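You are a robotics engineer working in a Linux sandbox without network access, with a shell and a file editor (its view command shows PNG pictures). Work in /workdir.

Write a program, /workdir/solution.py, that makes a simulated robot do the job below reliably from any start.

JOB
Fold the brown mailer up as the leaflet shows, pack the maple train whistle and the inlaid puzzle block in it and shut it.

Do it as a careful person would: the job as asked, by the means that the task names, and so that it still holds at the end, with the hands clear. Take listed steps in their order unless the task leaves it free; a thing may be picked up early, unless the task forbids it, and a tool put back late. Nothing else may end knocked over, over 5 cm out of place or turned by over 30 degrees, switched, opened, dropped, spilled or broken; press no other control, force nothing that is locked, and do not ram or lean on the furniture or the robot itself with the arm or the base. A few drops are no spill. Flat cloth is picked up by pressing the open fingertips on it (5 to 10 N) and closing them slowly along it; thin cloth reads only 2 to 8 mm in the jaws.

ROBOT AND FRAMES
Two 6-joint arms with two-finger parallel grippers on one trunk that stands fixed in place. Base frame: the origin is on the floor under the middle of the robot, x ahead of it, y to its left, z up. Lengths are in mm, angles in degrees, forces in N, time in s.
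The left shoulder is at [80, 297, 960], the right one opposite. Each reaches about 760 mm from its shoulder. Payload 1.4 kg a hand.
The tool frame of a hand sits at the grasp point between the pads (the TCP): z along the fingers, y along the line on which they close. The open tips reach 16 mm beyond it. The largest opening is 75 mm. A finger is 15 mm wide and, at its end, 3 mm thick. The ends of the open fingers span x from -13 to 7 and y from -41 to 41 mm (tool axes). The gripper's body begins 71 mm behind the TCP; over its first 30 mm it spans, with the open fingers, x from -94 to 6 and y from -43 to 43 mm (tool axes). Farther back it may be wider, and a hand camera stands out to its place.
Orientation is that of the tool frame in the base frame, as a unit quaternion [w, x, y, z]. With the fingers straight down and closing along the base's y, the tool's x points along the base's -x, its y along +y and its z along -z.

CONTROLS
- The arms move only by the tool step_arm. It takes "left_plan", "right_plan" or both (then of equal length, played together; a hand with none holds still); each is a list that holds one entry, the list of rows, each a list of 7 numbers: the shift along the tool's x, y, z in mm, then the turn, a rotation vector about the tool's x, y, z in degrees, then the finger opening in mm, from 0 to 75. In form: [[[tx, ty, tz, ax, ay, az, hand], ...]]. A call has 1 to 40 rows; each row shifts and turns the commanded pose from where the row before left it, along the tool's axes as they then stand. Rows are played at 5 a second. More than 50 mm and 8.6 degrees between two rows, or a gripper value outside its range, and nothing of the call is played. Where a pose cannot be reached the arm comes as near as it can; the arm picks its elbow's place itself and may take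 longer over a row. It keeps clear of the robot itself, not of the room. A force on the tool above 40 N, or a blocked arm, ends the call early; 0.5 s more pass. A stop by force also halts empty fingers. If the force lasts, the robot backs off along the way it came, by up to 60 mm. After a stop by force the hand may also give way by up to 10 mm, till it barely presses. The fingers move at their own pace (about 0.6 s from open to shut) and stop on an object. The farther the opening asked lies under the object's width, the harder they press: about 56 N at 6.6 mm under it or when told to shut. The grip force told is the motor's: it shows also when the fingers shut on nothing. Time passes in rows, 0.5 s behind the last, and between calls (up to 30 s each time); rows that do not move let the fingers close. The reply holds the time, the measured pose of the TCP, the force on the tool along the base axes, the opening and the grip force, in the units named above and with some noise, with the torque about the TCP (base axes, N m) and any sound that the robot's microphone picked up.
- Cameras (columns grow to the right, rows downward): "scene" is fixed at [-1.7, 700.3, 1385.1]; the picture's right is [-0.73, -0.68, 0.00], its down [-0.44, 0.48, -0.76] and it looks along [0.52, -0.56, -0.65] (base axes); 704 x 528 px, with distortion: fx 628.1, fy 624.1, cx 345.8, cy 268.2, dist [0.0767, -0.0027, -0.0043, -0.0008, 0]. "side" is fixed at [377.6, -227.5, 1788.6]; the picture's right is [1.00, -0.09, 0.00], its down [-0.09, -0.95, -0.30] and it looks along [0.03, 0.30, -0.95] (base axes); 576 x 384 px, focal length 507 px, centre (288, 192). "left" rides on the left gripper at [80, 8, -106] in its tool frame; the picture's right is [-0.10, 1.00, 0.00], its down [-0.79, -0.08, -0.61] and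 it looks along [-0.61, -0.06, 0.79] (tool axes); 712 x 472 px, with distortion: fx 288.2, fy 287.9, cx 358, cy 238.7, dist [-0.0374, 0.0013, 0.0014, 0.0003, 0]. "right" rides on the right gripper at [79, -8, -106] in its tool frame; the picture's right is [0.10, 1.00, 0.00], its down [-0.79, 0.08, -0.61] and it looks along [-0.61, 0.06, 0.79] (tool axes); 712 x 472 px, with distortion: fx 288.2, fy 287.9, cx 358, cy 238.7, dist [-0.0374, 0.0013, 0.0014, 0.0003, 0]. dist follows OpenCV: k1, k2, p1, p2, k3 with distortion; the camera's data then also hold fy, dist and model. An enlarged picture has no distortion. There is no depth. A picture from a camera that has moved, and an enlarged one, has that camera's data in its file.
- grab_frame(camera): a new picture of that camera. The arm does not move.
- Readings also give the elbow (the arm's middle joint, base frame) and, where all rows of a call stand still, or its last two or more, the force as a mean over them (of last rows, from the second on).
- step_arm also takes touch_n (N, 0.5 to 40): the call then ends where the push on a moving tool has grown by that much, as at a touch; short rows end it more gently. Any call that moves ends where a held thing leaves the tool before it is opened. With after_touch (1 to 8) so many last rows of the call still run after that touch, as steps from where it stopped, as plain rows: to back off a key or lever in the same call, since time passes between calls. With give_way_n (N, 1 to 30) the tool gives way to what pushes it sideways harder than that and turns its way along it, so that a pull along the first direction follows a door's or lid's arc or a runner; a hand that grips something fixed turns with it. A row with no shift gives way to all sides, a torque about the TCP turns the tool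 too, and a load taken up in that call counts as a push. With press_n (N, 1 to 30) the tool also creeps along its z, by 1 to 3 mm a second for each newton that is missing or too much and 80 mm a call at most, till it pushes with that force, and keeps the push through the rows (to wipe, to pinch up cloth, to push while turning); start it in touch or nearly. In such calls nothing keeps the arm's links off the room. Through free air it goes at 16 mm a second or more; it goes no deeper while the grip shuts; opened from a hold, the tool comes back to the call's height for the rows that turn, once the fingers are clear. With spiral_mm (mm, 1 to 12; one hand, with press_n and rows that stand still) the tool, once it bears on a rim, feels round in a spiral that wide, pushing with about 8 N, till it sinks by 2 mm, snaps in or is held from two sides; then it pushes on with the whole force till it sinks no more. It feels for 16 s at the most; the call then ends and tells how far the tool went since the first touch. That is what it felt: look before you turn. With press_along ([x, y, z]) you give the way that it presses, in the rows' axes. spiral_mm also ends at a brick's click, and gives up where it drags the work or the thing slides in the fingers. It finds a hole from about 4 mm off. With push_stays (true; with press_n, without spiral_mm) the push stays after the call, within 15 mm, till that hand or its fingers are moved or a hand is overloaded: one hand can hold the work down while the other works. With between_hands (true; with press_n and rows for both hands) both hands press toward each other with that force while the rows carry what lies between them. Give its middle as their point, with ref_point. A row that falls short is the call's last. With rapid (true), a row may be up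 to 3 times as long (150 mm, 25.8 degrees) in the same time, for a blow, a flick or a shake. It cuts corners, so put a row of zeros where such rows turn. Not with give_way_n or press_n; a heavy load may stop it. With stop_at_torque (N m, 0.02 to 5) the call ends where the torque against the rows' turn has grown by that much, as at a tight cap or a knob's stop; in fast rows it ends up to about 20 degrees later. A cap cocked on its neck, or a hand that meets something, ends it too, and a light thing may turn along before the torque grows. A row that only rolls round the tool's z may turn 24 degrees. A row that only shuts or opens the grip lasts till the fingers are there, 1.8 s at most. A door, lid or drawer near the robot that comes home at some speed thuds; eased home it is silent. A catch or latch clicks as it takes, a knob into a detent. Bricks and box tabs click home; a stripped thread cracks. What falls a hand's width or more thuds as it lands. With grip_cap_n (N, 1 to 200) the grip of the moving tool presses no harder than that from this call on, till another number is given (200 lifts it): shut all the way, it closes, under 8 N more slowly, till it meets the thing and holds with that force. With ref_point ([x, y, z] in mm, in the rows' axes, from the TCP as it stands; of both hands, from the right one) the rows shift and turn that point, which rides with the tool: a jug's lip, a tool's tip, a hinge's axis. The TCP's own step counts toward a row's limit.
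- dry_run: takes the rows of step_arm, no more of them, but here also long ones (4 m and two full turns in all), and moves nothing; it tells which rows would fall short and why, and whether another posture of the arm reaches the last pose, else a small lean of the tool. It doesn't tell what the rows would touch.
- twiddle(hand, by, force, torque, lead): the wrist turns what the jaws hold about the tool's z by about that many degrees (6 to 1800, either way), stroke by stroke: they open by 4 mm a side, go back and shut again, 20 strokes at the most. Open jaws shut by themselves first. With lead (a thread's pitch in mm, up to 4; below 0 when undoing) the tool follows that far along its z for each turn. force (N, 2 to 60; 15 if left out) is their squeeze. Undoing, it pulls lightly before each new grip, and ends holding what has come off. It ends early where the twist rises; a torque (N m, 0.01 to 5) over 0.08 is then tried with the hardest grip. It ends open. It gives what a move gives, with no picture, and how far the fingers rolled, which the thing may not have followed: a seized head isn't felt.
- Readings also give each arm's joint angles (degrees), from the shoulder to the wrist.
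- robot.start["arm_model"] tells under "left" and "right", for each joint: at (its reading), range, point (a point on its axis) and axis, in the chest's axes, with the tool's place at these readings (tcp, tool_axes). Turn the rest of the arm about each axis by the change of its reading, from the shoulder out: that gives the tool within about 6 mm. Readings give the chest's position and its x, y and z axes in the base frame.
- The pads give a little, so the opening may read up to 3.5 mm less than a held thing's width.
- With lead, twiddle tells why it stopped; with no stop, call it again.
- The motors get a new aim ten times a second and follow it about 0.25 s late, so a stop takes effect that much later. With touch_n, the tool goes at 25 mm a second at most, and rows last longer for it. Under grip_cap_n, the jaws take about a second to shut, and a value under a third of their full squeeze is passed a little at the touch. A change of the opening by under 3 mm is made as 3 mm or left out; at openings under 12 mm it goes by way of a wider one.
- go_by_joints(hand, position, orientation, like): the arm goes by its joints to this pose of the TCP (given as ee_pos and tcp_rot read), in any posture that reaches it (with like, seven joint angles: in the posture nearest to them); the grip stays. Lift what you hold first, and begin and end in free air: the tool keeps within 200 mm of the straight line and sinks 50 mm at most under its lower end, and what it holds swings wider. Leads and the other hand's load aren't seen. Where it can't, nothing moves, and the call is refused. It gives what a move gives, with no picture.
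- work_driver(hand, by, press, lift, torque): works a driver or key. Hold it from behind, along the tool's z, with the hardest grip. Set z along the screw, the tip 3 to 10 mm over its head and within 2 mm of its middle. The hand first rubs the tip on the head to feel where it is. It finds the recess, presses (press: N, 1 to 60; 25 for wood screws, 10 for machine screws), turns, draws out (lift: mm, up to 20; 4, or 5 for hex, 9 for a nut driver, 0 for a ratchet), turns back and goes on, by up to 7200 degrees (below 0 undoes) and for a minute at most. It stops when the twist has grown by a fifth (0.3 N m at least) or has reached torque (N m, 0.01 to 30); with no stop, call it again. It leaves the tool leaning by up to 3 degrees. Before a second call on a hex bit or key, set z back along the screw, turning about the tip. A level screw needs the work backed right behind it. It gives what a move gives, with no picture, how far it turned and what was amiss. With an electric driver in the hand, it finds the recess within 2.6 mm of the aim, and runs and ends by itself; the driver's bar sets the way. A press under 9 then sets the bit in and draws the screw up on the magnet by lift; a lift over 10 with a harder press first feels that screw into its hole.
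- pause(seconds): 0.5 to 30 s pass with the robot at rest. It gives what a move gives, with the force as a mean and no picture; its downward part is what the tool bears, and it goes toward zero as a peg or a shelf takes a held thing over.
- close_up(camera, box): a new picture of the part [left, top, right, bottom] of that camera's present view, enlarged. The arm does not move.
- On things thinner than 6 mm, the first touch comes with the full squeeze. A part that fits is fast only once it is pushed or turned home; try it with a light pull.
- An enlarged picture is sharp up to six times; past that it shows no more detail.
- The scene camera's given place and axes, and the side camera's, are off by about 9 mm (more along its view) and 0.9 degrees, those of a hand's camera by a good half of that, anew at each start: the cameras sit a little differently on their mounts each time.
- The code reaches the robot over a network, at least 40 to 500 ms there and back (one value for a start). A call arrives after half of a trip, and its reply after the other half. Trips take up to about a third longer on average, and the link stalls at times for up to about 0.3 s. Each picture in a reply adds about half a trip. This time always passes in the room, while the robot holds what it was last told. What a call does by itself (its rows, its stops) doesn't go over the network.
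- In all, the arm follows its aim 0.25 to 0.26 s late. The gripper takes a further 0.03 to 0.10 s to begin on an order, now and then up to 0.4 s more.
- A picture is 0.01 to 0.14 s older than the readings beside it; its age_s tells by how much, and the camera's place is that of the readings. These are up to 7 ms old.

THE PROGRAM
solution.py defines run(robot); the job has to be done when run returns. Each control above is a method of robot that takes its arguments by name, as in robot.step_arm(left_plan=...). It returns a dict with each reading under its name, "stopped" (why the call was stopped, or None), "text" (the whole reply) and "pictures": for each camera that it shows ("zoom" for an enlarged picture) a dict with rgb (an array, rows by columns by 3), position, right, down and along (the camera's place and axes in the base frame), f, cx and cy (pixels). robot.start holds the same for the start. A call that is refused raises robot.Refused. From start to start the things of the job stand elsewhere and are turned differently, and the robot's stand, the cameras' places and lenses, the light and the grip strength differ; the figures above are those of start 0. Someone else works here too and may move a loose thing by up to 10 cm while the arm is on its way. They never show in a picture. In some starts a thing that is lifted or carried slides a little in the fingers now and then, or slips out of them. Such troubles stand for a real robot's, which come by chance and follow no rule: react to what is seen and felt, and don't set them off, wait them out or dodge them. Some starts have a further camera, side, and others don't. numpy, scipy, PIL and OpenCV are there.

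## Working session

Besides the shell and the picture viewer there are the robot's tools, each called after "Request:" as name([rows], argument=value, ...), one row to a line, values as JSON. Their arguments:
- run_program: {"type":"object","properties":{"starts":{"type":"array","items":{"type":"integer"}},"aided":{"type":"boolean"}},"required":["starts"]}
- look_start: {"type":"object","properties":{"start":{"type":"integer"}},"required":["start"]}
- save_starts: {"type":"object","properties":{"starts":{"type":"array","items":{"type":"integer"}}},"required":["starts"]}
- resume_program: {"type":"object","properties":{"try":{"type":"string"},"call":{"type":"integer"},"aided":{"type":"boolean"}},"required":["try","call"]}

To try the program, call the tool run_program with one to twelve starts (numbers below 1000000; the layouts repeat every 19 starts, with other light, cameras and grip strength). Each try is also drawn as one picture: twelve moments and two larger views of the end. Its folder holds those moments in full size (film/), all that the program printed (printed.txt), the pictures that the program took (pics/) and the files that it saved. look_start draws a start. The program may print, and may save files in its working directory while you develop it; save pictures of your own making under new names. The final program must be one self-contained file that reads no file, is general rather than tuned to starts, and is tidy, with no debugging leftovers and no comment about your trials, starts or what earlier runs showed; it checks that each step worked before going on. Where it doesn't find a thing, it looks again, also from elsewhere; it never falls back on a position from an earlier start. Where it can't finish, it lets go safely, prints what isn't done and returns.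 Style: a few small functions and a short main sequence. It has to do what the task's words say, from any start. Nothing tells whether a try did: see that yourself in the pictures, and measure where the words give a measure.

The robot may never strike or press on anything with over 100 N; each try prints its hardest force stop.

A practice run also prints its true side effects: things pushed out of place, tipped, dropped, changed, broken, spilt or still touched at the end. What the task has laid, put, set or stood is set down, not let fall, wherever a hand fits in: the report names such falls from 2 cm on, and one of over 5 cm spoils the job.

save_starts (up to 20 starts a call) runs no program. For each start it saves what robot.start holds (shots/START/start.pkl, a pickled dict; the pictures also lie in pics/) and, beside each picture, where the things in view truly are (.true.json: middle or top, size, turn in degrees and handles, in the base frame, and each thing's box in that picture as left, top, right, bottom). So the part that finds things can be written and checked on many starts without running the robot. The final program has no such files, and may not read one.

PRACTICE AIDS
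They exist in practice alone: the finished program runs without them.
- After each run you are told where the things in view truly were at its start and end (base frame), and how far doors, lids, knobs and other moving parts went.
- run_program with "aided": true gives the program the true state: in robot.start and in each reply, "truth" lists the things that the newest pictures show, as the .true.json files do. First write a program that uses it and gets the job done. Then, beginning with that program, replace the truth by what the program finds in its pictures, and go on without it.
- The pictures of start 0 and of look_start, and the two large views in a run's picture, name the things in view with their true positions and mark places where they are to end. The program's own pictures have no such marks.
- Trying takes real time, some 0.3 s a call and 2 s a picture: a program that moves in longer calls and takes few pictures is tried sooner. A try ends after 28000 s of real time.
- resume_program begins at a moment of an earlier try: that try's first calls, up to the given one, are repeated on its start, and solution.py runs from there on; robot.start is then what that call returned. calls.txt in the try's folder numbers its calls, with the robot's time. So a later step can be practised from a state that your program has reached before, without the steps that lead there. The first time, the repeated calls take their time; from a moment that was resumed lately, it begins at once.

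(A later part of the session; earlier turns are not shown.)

```bash
cd /workdir; ls; ls src dev; wc -l src/*.py; cat src/a_geometry.py src/b_arm.py src/c_mailer.py
```

```text
dev
my
pics
runs
shots
solution.py
src
start0
dev:
__pycache__
build.py
core.py
dry.py
exp.py
geo.py
grid.py
harness.py
last.sh
layouts.py
lib.py
model.py
mont.py
plan.py
t1.py
t10.py
t11.py
t12.py
t13.py
t14.py
t15.py
t16.py
t17.py
t18.py
t19.py
t2.py
t20.py
t21.py
t3.py
t4.py
t5.py
t6.py
t7.py
t8.py
t9.py
top.py
vis0.py

src:
a_geometry.py
b_arm.py
c_mailer.py
d_vision.py
e_rig.py
f_moves.py
g_walls.py
h_sides.py
   87 src/a_geometry.py
   74 src/b_arm.py
  104 src/c_mailer.py
  197 src/d_vision.py
  146 src/e_rig.py
  202 src/f_moves.py
  181 src/g_walls.py
  118 src/h_sides.py
 1109 total
"""Fold a roll-end mailer (FEFCO 0427), pack a whistle and a puzzle block in it and shut it.

Lengths are in mm, angles in degrees, forces in N; a pose is a 4 x 4 matrix. The mailer's own frame
lies on the table under the middle of its floor, x toward the lid and y to the left.
"""
import re
from contextlib import contextmanager
from dataclasses import dataclass, replace
from functools import cache

import cv2
import numpy as np
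from scipy.ndimage import gaussian_filter1d, map_coordinates
from scipy.spatial.distance import cdist
from scipy.spatial.transform import Rotation

X, Y, Z = np.eye(3)
TABLE = 740.0


class Unfinished(Exception):
    """A step that could not be made to work."""


# ---------------------------------------------------------------- geometry

def vec(*values):
    return np.array(values, float)


def unit(v):
    return v / np.linalg.norm(v, axis=-1, keepdims=True)


def dot(a, b):
    return (a * b).sum(-1)


def turn(axis, angle):
    return Rotation.from_rotvec(np.multiply.outer(angle, axis), degrees=True).as_matrix()


def pose(position=(0, 0, 0), rotation=np.eye(3)):
    matrix = np.zeros(np.broadcast_shapes(np.shape(position)[:-1], rotation.shape[:-2]) + (4, 4))
    matrix[..., :3, :3], matrix[..., :3, 3], matrix[..., 3, 3] = rotation, position, 1
    return matrix


def inverse(matrix):
    return pose(-matrix[:3, :3].T @ matrix[:3, 3], matrix[:3, :3].T)


def apply(matrix, points):
    shift = matrix[..., :3, 3] if np.ndim(points) == 1 else matrix[..., None, :3, 3]
    return np.asarray(points, float) @ matrix[..., :3, :3].swapaxes(-1, -2) + shift


def from_twist(twist):
    return pose(twist[:3], turn(twist[3:], 1))


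def to_twist(matrix):
    return np.r_[matrix[:3, 3], Rotation.from_matrix(matrix[:3, :3]).as_rotvec(degrees=True)]


def axes_from(z, x):
    y = unit(np.cross(z, x))
    return np.stack([np.cross(y, unit(z)), y, unit(z)], -1)


def aim(heading, pitch, roll=0):
    """Tool axes with the fingers toward a heading, pitched below level; unrolled, they close sideways."""
    return turn(Z, heading) @ turn(Y, pitch - 90) @ np.diag([-1.0, 1, -1]) @ turn(Z, roll)


def cos_sin(angle):
    return np.cos(np.radians(angle)), np.sin(np.radians(angle))


def between(a, b, angle):
    """The direction at an angle from one direction toward another, square to it."""
    cos, sin = cos_sin(np.expand_dims(angle, -1))
    return cos * a + sin * b


def wrapped(angle, period=360):
    return (angle + period / 2) % period - period / 2
# ---------------------------------------------------------------- arm kinematics

LEFT, RIGHT = 1, -1
HAND = {LEFT: "left", RIGHT: "right"}
UPPER_ARM, FOREARM, ELBOW_BEND, WRIST_LINK = 264.0, 252.2, 13.77, 74.0
WRIST = vec(-44, 0, -166.3)                      # the wrist's centre in the tool frame
JOINT_LOW, JOINT_HIGH = vec(-147, -87, 30, -87, 3, -117), vec(172, 117, 174, 87, 177, 117)
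STIFFNESS = vec(80, 80, 80, 12, 12, 12)          # N m / rad
FRICTION_LAG = vec(0.17, 0.58, 0.2, 0.15, 0.3, 0.3)
DROOP = vec(0, -0.6, 0, 0, 0, 0)                 # what the commands must make up for the arm's weight
SAG = vec(0, 0.14, 0, 0.3, 0.7, 0.5) / 100       # hidden bend for each mm of the gripper's lever
FINGERTIP = vec(5, 0, 15.5)


def shoulder(side):
    return vec(60, 300 * side, 960)


def linkage(side, joints):
    """A point on each joint's axis, these axes, and the tool's pose, for one set of angles or many."""
    swing, upper, elbow, pitch, yaw, roll = np.moveaxis(joints, -1, 0)
    forward, hand = between(X, Y, -side * swing), upper + elbow + pitch
    across = np.cross(Z, forward)
    root = shoulder(side) + 20 * forward
    middle = root + UPPER_ARM * between(Z, forward, upper)
    bend = middle + FOREARM * between(Z, forward, upper + elbow - ELBOW_BEND)
    wrist = bend + WRIST_LINK * between(Z, forward, hand)
    fingers = between(between(Z, forward, hand), across, side * (yaw - 90))
    tool = axes_from(fingers, between(Z, forward, hand + 90)) @ turn(Z, -side * roll)
    points = np.broadcast_arrays(shoulder(side), root, middle, bend, wrist, wrist)
    axes = np.broadcast_arrays(-side * Z, across, across, across, side * between(Z, forward, hand - 90), -side * fingers)
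    return np.stack(points, -2), np.stack(axes, -2), pose(wrist - tool @ WRIST, tool)


def solve_joints(side, tool):
    """Joint angles for a tool pose; out of reach, the elbow's angle comes out below its limit."""
    wrist = apply(tool, WRIST) - shoulder(side)
    heading = np.degrees(np.arctan2(wrist[..., 1], wrist[..., 0]))
    forward, thumb, fingers = between(X, Y, heading), tool[..., :3, 0], tool[..., :3, 2]
    hand = (np.degrees(np.arctan2(dot(fingers, forward), fingers[..., 2])) + 45) % 360 - 45
    rise, run = cos_sin(hand)
    out, up = dot(wrist, forward) - 20 - WRIST_LINK * run, wrist[..., 2] - WRIST_LINK * rise
    stretch = (out ** 2 + up ** 2 - UPPER_ARM ** 2 - FOREARM ** 2) / (2 * UPPER_ARM * FOREARM)
    elbow = np.arccos(np.clip(stretch, -1, 1))
    upper = np.degrees(np.arctan2(out, up) - np.arctan2(FOREARM * np.sin(elbow), UPPER_ARM + FOREARM * np.cos(elbow)))
    elbow = np.degrees(elbow) + ELBOW_BEND
    yaw = np.degrees(np.arcsin(np.clip(dot(fingers, np.cross(Z, forward)), -1, 1)))
    unrolled = between(Z, forward, hand + 90)
    roll = np.degrees(np.arctan2(dot(np.cross(unrolled, thumb), fingers), dot(unrolled, thumb)))
    return np.stack([-side * heading, upper, elbow, hand - upper - elbow, 90 + side * yaw, -side * roll], -1)


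def joint_torques(side, joints, force, point):
    """Torques (N mm) with which the joints exert a force at a point given in the tool frame."""
    points, axes, tool = linkage(side, joints)
    return np.cross(axes, apply(tool, point)[..., None, :] - points) @ force


def sag(side, joints):
    return SAG * joint_torques(side, joints, -Z, (-40, 0, -100))


def true_pose(side, joints, errors):
    """Where the tool is at these readings; errors are six joint offsets and a shift."""
    return pose(errors[6:9]) @ linkage(side, joints + errors[:6] + sag(side, joints))[2]


def readings_for(side, tool, errors):
    joints = solve_joints(side, pose(-errors[6:9]) @ tool) - errors[:6]
    return joints - sag(side, joints)


def joint_margin(joints):
    return np.minimum(joints - JOINT_LOW, JOINT_HIGH - joints).min(-1)
# ---------------------------------------------------------------- the mailer's shape

BOARD = 3.0


@dataclass
class Panel:
    parent: str
    hinge: np.ndarray      # a point on the crease, in the flat blank
    axis: np.ndarray
    corners: np.ndarray    # convex outline in the flat blank, counter-clockwise


def make_panels():
    def panel(parent, hinge, axis, corners):
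        hull = cv2.convexHull(np.float32(corners))[:, 0]
        return Panel(parent, vec(*hinge, BOARD / 2), axis, hull.astype(float))

    def mirrored(corners, sx, sy):
        return [(sx * x, sy * y) for x, y in corners]

    def wide(corners):
        return corners + mirrored(corners, 1, -1)

    def long(corners, side):
        return mirrored(corners, 1, side) + mirrored(corners, -1, side)

    ear = [(62, 95), (116, 95), (114, 125.5), (100, 150.3), (66, 150.3), (62, 147)]
    wing = [(121.5, 88), (227, 88), (209.5, 137.5), (170.5, 137.5), (154, 129.5), (141, 121), (132, 113),
            (126, 105), (122.3, 96)]
    panels = {
        "floor": panel("", (0, 0), X, wide([(59, 98.2), (-59, 98.2)])),
        "front": panel("floor", (-59, 0), Y, wide([(-59, 95.7), (-118.3, 95.7)])),
        "back": panel("floor", (59, 0), -Y, wide([(59, 95.7), (118.5, 95.7)])),
        "lid": panel("back", (118.3, 0), -Y, wide([(118.5, 88), (233.7, 88)])),
        "tuck": panel("lid", (233.7, 0), -Y, wide([(233.7, 82.7), (264, 82.7), (276, 80), (284, 71), (286.5, 60)])),
    }
    for side, name in HAND.items():
        for part, parent, crease, corners in (
                ("outer", "floor", 98.2, long([(60.6, 98.2), (60.6, 157.5)], side)),
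                ("rim", f"{name} outer", 157.3, long([(56.6, 157.5), (56.6, 164)], side)),
                ("inner", f"{name} rim", 164, long([(56.3, 164), (53.6, 222)], side)),
                ("front ear", "front", 95, mirrored(ear, -1, side)),
                ("back ear", "back", 95, mirrored(ear, 1, side)),
                ("wing", "lid", 87.7, mirrored(wing, 1, side))):
            panels[f"{name} {part}"] = panel(parent, (0, side * crease), side * X, corners)
    return panels


PANELS = make_panels()
HINGES = list(PANELS)[1:]


def panel_pose(name, angles):
    """The pose that takes a panel from the flat blank to where it is when the creases are at these angles."""
    if name == "floor":
        return np.eye(4)
    panel = PANELS[name]
    fold = turn(panel.axis, angles[name])
    return panel_pose(panel.parent, angles) @ pose(panel.hinge - fold @ panel.hinge, fold)


def panel_poses(place, angles):
    return {name: place @ panel_pose(name, angles) for name in PANELS}


def carried_by(name):
    """The hinges between a panel and the floor."""
    return [] if name == "floor" else [name] + carried_by(PANELS[name].parent)


def edge_normals(corners):
    edges = np.roll(corners, -1, 0) - corners
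    return unit(np.column_stack([edges[:, 1], -edges[:, 0]]))


NORMALS = {name: edge_normals(panel.corners) for name, panel in PANELS.items()}


def outside_by(name, points):
    """How far points of the flat blank's plane lie outside a panel (below zero: inside)."""
    return (points[..., :2] @ NORMALS[name].T - (PANELS[name].corners * NORMALS[name]).sum(1)).max(-1)


def outline_samples(spacing=4.0):
    """Points along all panels' borders: (panel, point, outward normal, the crease it lies on or '')."""
    samples = []
    for name, panel in PANELS.items():
        for start, end, normal in zip(panel.corners, np.roll(panel.corners, -1, 0), NORMALS[name]):
            count = max(1, int(np.linalg.norm(end - start) / spacing))
            for point in start + np.outer((np.arange(count) + 0.5) / count, end - start):
                joined = [other for other in PANELS if outside_by(other, point + normal) < 0.3 and other != name]
                crease = max(joined + [name], key=list(PANELS).index) if joined else ""
                if name.endswith("inner") and abs(point[1]) > 221 and 19 < abs(point[0]) < 43:
                    point = point + 3 * normal
                if not (name == "front" and point[0] < -118 and abs(point[1]) < 12):
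                    samples.append((name, (*point, 0), (*normal, 0), crease))
    for x in np.r_[-41:-20:spacing, 21:42:spacing]:
        for y, inward in ((89.7, 1), (94.6, -1), (-89.7, -1), (-94.6, 1)):
            samples.append(("floor", (x, y, 0), (0, inward, 0), ""))
    return [np.array(column) for column in zip(*samples)]


SAMPLE_PANEL, SAMPLE_POINT, SAMPLE_NORMAL, SAMPLE_CREASE = outline_samples()
```

```bash
cd /workdir; cat src/d_vision.py src/e_rig.py
```

```text
# ---------------------------------------------------------------- pictures

class Picture:
    """A camera's picture, with the arm's readings if the camera rides on a hand."""

    def __init__(self, camera, data, arm=None):
        self.camera, self.data, self.side = camera, data, arm and arm.side
        self.nominal = pose(data["position"], axes_from(vec(*data["along"]), vec(*data["right"])))
        if arm:
            self.joints, self.mount = arm.joints, inverse(arm.reading) @ self.nominal
        self.rgb = cv2.GaussianBlur(data["rgb"].astype(np.float32), (0, 0), 0.6)
        red, green, blue = self.rgb.transpose(2, 0, 1)
        self.tan = red - blue + 0.15 * green
        dark = (self.rgb.max(2) < 95) & (red - blue < 0.22 * red + 6)
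        solid = cv2.morphologyEx(np.uint8(dark), cv2.MORPH_OPEN, np.ones((9, 9)))
        self.blocked = cv2.dilate(solid, np.ones((9, 9)))

    def place(self, errors):
        if self.side:
            return true_pose(self.side, self.joints, errors) @ self.mount @ from_twist(errors[9:])
        return self.nominal @ from_twist(errors)

    def pixels(self, local):
        """Pixels of points given in the camera's frame."""
        depth = np.maximum(local[..., 2], 1e-3)
        x, y = local[..., 0] / depth, local[..., 1] / depth
        k1, k2, p1, p2, k3 = self.data.get("dist", np.zeros(5))
        r2 = np.minimum(x * x + y * y, 4)
        gain = 1 + r2 * (k1 + r2 * (k2 + r2 * k3))
        x, y = x * gain + 2 * p1 * x * y + p2 * (r2 + 2 * x * x), y * gain + p1 * (r2 + 2 * y * y) + 2 * p2 * x * y
        return np.stack([self.data["cx"] + self.data["f"] * x,
                         self.data["cy"] + self.data.get("fy", self.data["f"]) * y], -1)

    def holds(self, pixels, border=4):
        return ((pixels > border) & (pixels < vec(*self.tan.shape[::-1]) - 1 - border)).all(-1)


def sample(image, pixels, order=1):
    return map_coordinates(image, [pixels[..., 1], pixels[..., 0]], order=order, mode="nearest")


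@dataclass
class Outline:
    """The border points of the mailer that a camera should see."""
    index: np.ndarray
    points: np.ndarray
    pixels: np.ndarray
    normals: np.ndarray


def visible_outline(picture, camera, poses, angles):
    eye = camera[:3, 3]
    points, outward = np.zeros((2, len(SAMPLE_PANEL), 3))
    along, seen = np.zeros_like(points), np.zeros(len(points), bool)
    folded = np.isin(SAMPLE_CREASE, [name for name in HINGES if angles[name] > 40])
    for name, panel in poses.items():
        mine = SAMPLE_PANEL == name
        local = apply(inverse(panel), eye)
        inner_face = local[2] > BOARD / 2
        points[mine] = apply(panel, SAMPLE_POINT[mine] + Z * BOARD * inner_face)
        outward[mine] = SAMPLE_NORMAL[mine] @ panel[:3, :3].T
        along[mine] = np.cross(panel[:3, 2], outward[mine])
        facing = abs(unit(local - SAMPLE_POINT[mine])[:, 2]) > 0.12
        seen[mine] = facing & ((SAMPLE_CREASE[mine] == "") | (folded[mine] & ~inner_face))
    for name, panel in poses.items():
        local, start = apply(inverse(panel), eye), apply(inverse(panel), points)
        share = (BOARD / 2 - start[:, 2]) / (local[2] - start[:, 2] + 1e-9)
        hit = start + share[:, None] * (local - start)
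        seen &= (SAMPLE_PANEL == name) | (share < 0) | (share > 1) | (outside_by(name, hit) > 0.5)
    back = inverse(camera)
    pixels = picture.pixels(apply(back, points))
    seen &= picture.holds(pixels) & (apply(back, points)[:, 2] > 30)
    index = np.flatnonzero(seen)
    index = index[sample(picture.blocked, pixels[index], 0) == 0]
    points, pixels = points[index], pixels[index]
    tangents = picture.pixels(apply(back, points + along[index])) - pixels
    normals = unit(tangents[:, ::-1] * (1, -1))
    normals *= np.sign(((picture.pixels(apply(back, points + outward[index])) - pixels) * normals).sum(1))[:, None]
    return Outline(index, points, pixels, normals)


def edge_offsets(picture, outline, reach):
    """For each outline point, how far along its normal the board's face ends, and whether it clearly does."""
    steps = np.arange(-reach - 3, reach + 3.1, 0.5)
    line = outline.pixels[:, None] + steps[:, None] * outline.normals[:, None]
    profile = sample(picture.tan, line)
    drop = -2 * gaussian_filter1d(profile, 1.5 if reach < 10 else 3, axis=1, order=1)
    drop = np.maximum(drop, -0.5 * drop * (reach < 10))
    drop *= (sample(picture.blocked, line, 0) == 0) & picture.holds(line, 1) & (abs(steps) <= reach)
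    best = np.clip((drop * np.exp(-0.5 * (steps / reach) ** 2)).argmax(1), 1, len(steps) - 2)
    before, peak, after = (drop[np.arange(len(best)), best + k] for k in (-1, 0, 1))
    offsets = steps[best] + 0.25 * np.clip((before - after) / (before - 2 * peak + after - 1e-9), -1, 1)
    return offsets, peak > 4


# ---------------------------------------------------------------- what is known from the pictures

ARM_DOUBT = vec(0.5, 0.8, 0.8, 3, 1.3, 2.5, 15, 8, 5, 3.5, 3.5, 5, 0.4, 0.4, 0.4)
FIXED_CAMERA_DOUBT = vec(6, 6, 12, 0.6, 0.6, 0.6)
SHAKE = vec(0.8, 0.8, 0.8, 0.15, 0.15, 0.15)     # what the arm's model leaves unexplained in one picture


class Belief:
    """A Gaussian estimate of the arms' and cameras' errors, the mailer's place and its crease angles."""

    def __init__(self):
        doubts = {"left": ARM_DOUBT, "right": ARM_DOUBT, "scene": FIXED_CAMERA_DOUBT, "side": FIXED_CAMERA_DOUBT,
                  "shake": SHAKE, "place": vec(15, 15, 2), **{name: vec(0.05) for name in HINGES}}
        ends = np.cumsum([len(doubt) for doubt in doubts.values()])
        self.slots = {name: np.arange(end - len(doubts[name]), end) for name, end in zip(doubts, ends)}
        self.mean = np.zeros(ends[-1])
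        self.covariance = np.diag(np.concatenate(list(doubts.values())) ** 2)

    def __getitem__(self, name):
        values = self.mean[self.slots[name]]
        return values if len(values) > 1 else values[0]

    def doubt(self, name):
        return np.sqrt(np.diag(self.covariance)[self.slots[name]])

    def reset(self, name, value, doubt):
        slots = self.slots[name]
        self.mean[slots] = value
        self.covariance[slots, :] = self.covariance[:, slots] = 0
        self.covariance[slots, slots] = np.square(doubt)

    def loosen(self, name, doubt):
        self.covariance[self.slots[name], self.slots[name]] += np.square(doubt)

    @contextmanager
    def supposing(self, changes):
        known = self.mean.copy()
        for name, value in changes.items():
            self.mean[self.slots[name]] = value
        yield
        self.mean = known

    @property
    def place(self):
        x, y, heading = self["place"]
        return pose((x, y, TABLE), turn(Z, heading))

    @property
    def angles(self):
        return {name: self[name] for name in HINGES}

    def camera(self, picture):
        return picture.place(self[picture.camera]) @ from_twist(self["shake"])

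    def outline(self, picture):
        return visible_outline(picture, self.camera(picture), panel_poses(self.place, self.angles), self.angles)

    def slopes(self, picture, outline):
        """How far each outline point moves along its normal for a unit change of each unknown."""
        camera, errors = self.camera(picture), self[picture.camera]
        local = apply(inverse(camera), outline.points)
        by_local = np.stack([((picture.pixels(local + 0.01 * axis) - outline.pixels) * outline.normals).sum(1) / 0.01
                             for axis in (X, Y, Z)], 1)
        by_world = by_local @ camera[:3, :3].T

        def by_turning(axis, centre):
            return np.radians((np.cross(axis, outline.points - centre) * by_world).sum(1))

        slopes = np.zeros((len(local), len(self.mean)))
        by_camera = -np.hstack([by_local, np.radians(np.cross(local, by_local))])
        back = inverse(picture.place(errors))
        twists = [to_twist(back @ picture.place(errors + 0.01 * change)) / 0.01 for change in np.eye(len(errors))]
        slopes[:, self.slots[picture.camera]] = by_camera @ np.transpose(twists)
        slopes[:, self.slots["shake"]] = by_camera
        slopes[:, self.slots["place"]] = np.column_stack([by_world[:, :2], by_turning(Z, self.place[:3, 3])])
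        for name, panel in panel_poses(self.place, self.angles).items():
            if name != "floor":
                moved = np.isin(SAMPLE_PANEL[outline.index], [other for other in PANELS if name in carried_by(other)])
                slopes[:, self.slots[name][0]] = moved * by_turning(panel[:3, :3] @ PANELS[name].axis,
                                                                    apply(panel, PANELS[name].hinge))
        return slopes

    def refine(self, picture):
        """Fit the outline to a picture's edges; gives the outline and which of its points found their edge."""
        self.reset("shake", 0, SHAKE)
        prior, information = self.mean.copy(), np.linalg.inv(self.covariance)
        for reach in (40, 26, 16, 10, 6, 4, 3, 3):
            outline = self.outline(picture)
            slopes = self.slopes(picture, outline)
            offsets, clear = edge_offsets(picture, outline, reach)
            spread = np.sqrt((slopes @ self.covariance * slopes).sum(1))
            if len(spread) and reach > 3 * np.percentile(spread, 95) + 6:
                continue
            change = np.zeros_like(prior)
            for scale in np.maximum(0.5, reach / vec(3, 3, 4, 6, 8, 8)):
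                misses = offsets - slopes @ change
                weights = clear / (1 + (misses / scale) ** 2) ** 2 / (3 * scale) ** 2
                total = information + slopes.T @ (slopes * weights[:, None])
                change = np.linalg.solve(total, slopes.T @ (weights * offsets) + information @ (prior - self.mean))
            self.mean += change
        self.covariance = np.linalg.inv(total)
        return outline, clear & (abs(misses) < 1.2)
# ---------------------------------------------------------------- moving the arms

@dataclass
class Way:
    """A waypoint: the tool's true pose, the opening, and a force for the fingertips to exert there."""
    tool: np.ndarray
    opening: float
    push: tuple = (0, 0, 0)

    def shifted(self, shift):
        return replace(self, tool=pose(shift) @ self.tool, push=(0, 0, 0))

    def within(self, frame):
        """This waypoint, given in a frame, in the base frame."""
        return Way(frame @ self.tool, self.opening, frame[:3, :3] @ vec(*self.push))

    def toward(self, other, share):
        twist = to_twist(inverse(self.tool) @ other.tool)
        tool = self.tool @ from_twist(share * twist)
        tip = (1 - share) * apply(self.tool, FINGERTIP) + share * apply(other.tool, FINGERTIP)
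        tool[:3, 3] += tip - apply(tool, FINGERTIP)
        return Way(tool, (1 - share) * self.opening + share * other.opening,
                   (1 - share) * vec(*self.push) + share * vec(*other.push))


def steps_between(start, end, pace, turn_pace):
    twist = to_twist(inverse(start) @ end)
    return int(np.ceil(max(np.linalg.norm(twist[:3]) / pace, np.linalg.norm(twist[3:]) / turn_pace, 1e-3)))


class Arm:
    """One arm: its last readings, the waypoint it is bound for and the command that takes it there."""

    def __init__(self, side, belief, reply):
        self.side, self.name, self.belief = side, HAND[side], belief
        self.read(reply)
        self.opening = min(self.width, 75.0)
        self.trim = np.zeros(6)
        self.restart()

    def read(self, reply):
        w, x, y, z = reply[f"{self.name}_tcp_rot"]
        self.reading = pose(reply[f"{self.name}_ee_pos"], Rotation.from_quat([x, y, z, w]).as_matrix())
        self.joints = solve_joints(self.side, self.reading)
        self.width, self.squeeze = reply[f"{self.name}_gripper_width"], reply[f"{self.name}_finger_force"]
        self.force = vec(*reply.get(f"{self.name}_mean force", reply[f"{self.name}_contact_force"]))

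    def restart(self):
        """Take the present readings for the command, as the robot does after a stop."""
        self.command, self.goal, self.push = self.joints, self.joints, (0, 0, 0)
        self.heading = np.zeros(6)

    def tool_at(self, joints):
        return true_pose(self.side, joints, self.belief[self.name])

    def joints_for(self, tool):
        return readings_for(self.side, tool, self.belief[self.name])

    @property
    def tool(self):
        return self.tool_at(self.joints)

    @property
    def way(self):
        return Way(self.tool_at(self.goal), self.opening, self.push)

    def command_for(self, way):
        """Joint command for the next waypoint, ahead of it by the friction's lag and the springs' give."""
        joints = np.clip(self.joints_for(way.tool), JOINT_LOW, JOINT_HIGH)
        self.heading = np.clip(self.heading + (joints - self.goal) / 0.25, -1, 1)
        self.goal, self.push, self.opening = joints, way.push, way.opening
        give = np.degrees(joint_torques(self.side, joints, vec(*way.push), FINGERTIP) / 1000 / STIFFNESS)
        return np.clip(joints + give + FRICTION_LAG * self.heading + self.trim, JOINT_LOW, JOINT_HIGH)


class Rig:
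    """The robot: both arms, the cameras and what has been learnt from them."""

    def __init__(self, robot):
        self.robot, self.belief = robot, Belief()
        self.arms = {side: Arm(side, self.belief, robot.start) for side in HAND}
        self.left, self.right = self.arms[LEFT], self.arms[RIGHT]
        self.heard = ""
        self.far_end = 600.0                     # beyond this x the leaflet may stand
        self.tray = pose((400, -250, TABLE))

    def call(self, control, **arguments):
        reply = getattr(self.robot, control)(**arguments)
        if "left_ee_pos" in reply:
            self.heard += reply["text"]
            for arm in self.arms.values():
                arm.read(reply)
        return reply

    def picture(self, camera):
        data = self.call("grab_frame", camera=camera)["pictures"][camera]
        return Picture(camera, data, {arm.name: arm for arm in self.arms.values()}.get(camera))

    def look(self, camera):
        return self.belief.refine(self.picture(camera))

    def move(self, paths, pace=35, rest=1, again=2, **options):
        """Play the waypoints of one or both arms together, at so many mm a row; go on after a stop that has passed."""
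        rows, legs = {arm: [] for arm in paths}, []
        for leg in range(max(map(len, paths.values()))):
            spans = {arm: (arm.way, path[min(leg, len(path) - 1)]) for arm, path in paths.items()}
            count = max(steps_between(start.tool, end.tool, pace, min(7, pace / 2)) for start, end in spans.values())
            for step in range(1, count + 1):
                self.add_rows(rows, {arm: start.toward(end, step / count) for arm, (start, end) in spans.items()})
            legs += [leg] * (max(map(len, rows.values())) - len(legs))
        for arm in rows:
            rows[arm] += [[0.0] * 6 + [float(arm.opening)]] * rest
        for first in range(0, len(legs) + rest, 40):
            reply = self.call("step_arm", **{f"{arm.name}_plan": [rows[arm][first:first + 40]] for arm in rows}, **options)
            if reply["stopped"] or "out of reach" in reply["text"]:
                for arm in rows:
                    arm.restart()
                if not again or max(np.linalg.norm(arm.force) for arm in rows) > 20:
                    return False
                row = re.search(r"row (\d+)", reply["text"])
                leg = legs[min(first + (int(row[1]) - 1 if row else 0), len(legs) - 1)]
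                left = {arm: path[min(leg, len(path) - 1):] for arm, path in paths.items()}
                return self.move(left, min(pace, 15), rest, again - 1, **options)
        return True

    @staticmethod
    def add_rows(rows, ways):
        spans = {arm: (arm.command, arm.command_for(way)) for arm, way in ways.items()}
        count = max(steps_between(linkage(arm.side, start)[2], linkage(arm.side, end)[2], 45, 8)
                    for arm, (start, end) in spans.items())
        for arm, (start, end) in spans.items():
            tools = [linkage(arm.side, joints)[2] for joints in np.linspace(start, end, count + 1)]
            rows[arm] += [[*to_twist(inverse(before) @ after).tolist(), float(arm.opening)]
                          for before, after in zip(tools, tools[1:])]
            arm.command = end

    def settle(self, *arms, within=1.2):
        """In free air, correct the commands until the fingertips read where they are bound."""
        for _ in range(4):
            off = [arm for arm in arms
                   if np.linalg.norm(apply(arm.tool, FINGERTIP) - apply(arm.way.tool, FINGERTIP)) > within]
            if not off:
                return
            for arm in off:
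                arm.trim = np.clip(arm.trim + 0.8 * (arm.goal - arm.joints), -3, 3)
            self.move({arm: [arm.way] for arm in off})
```

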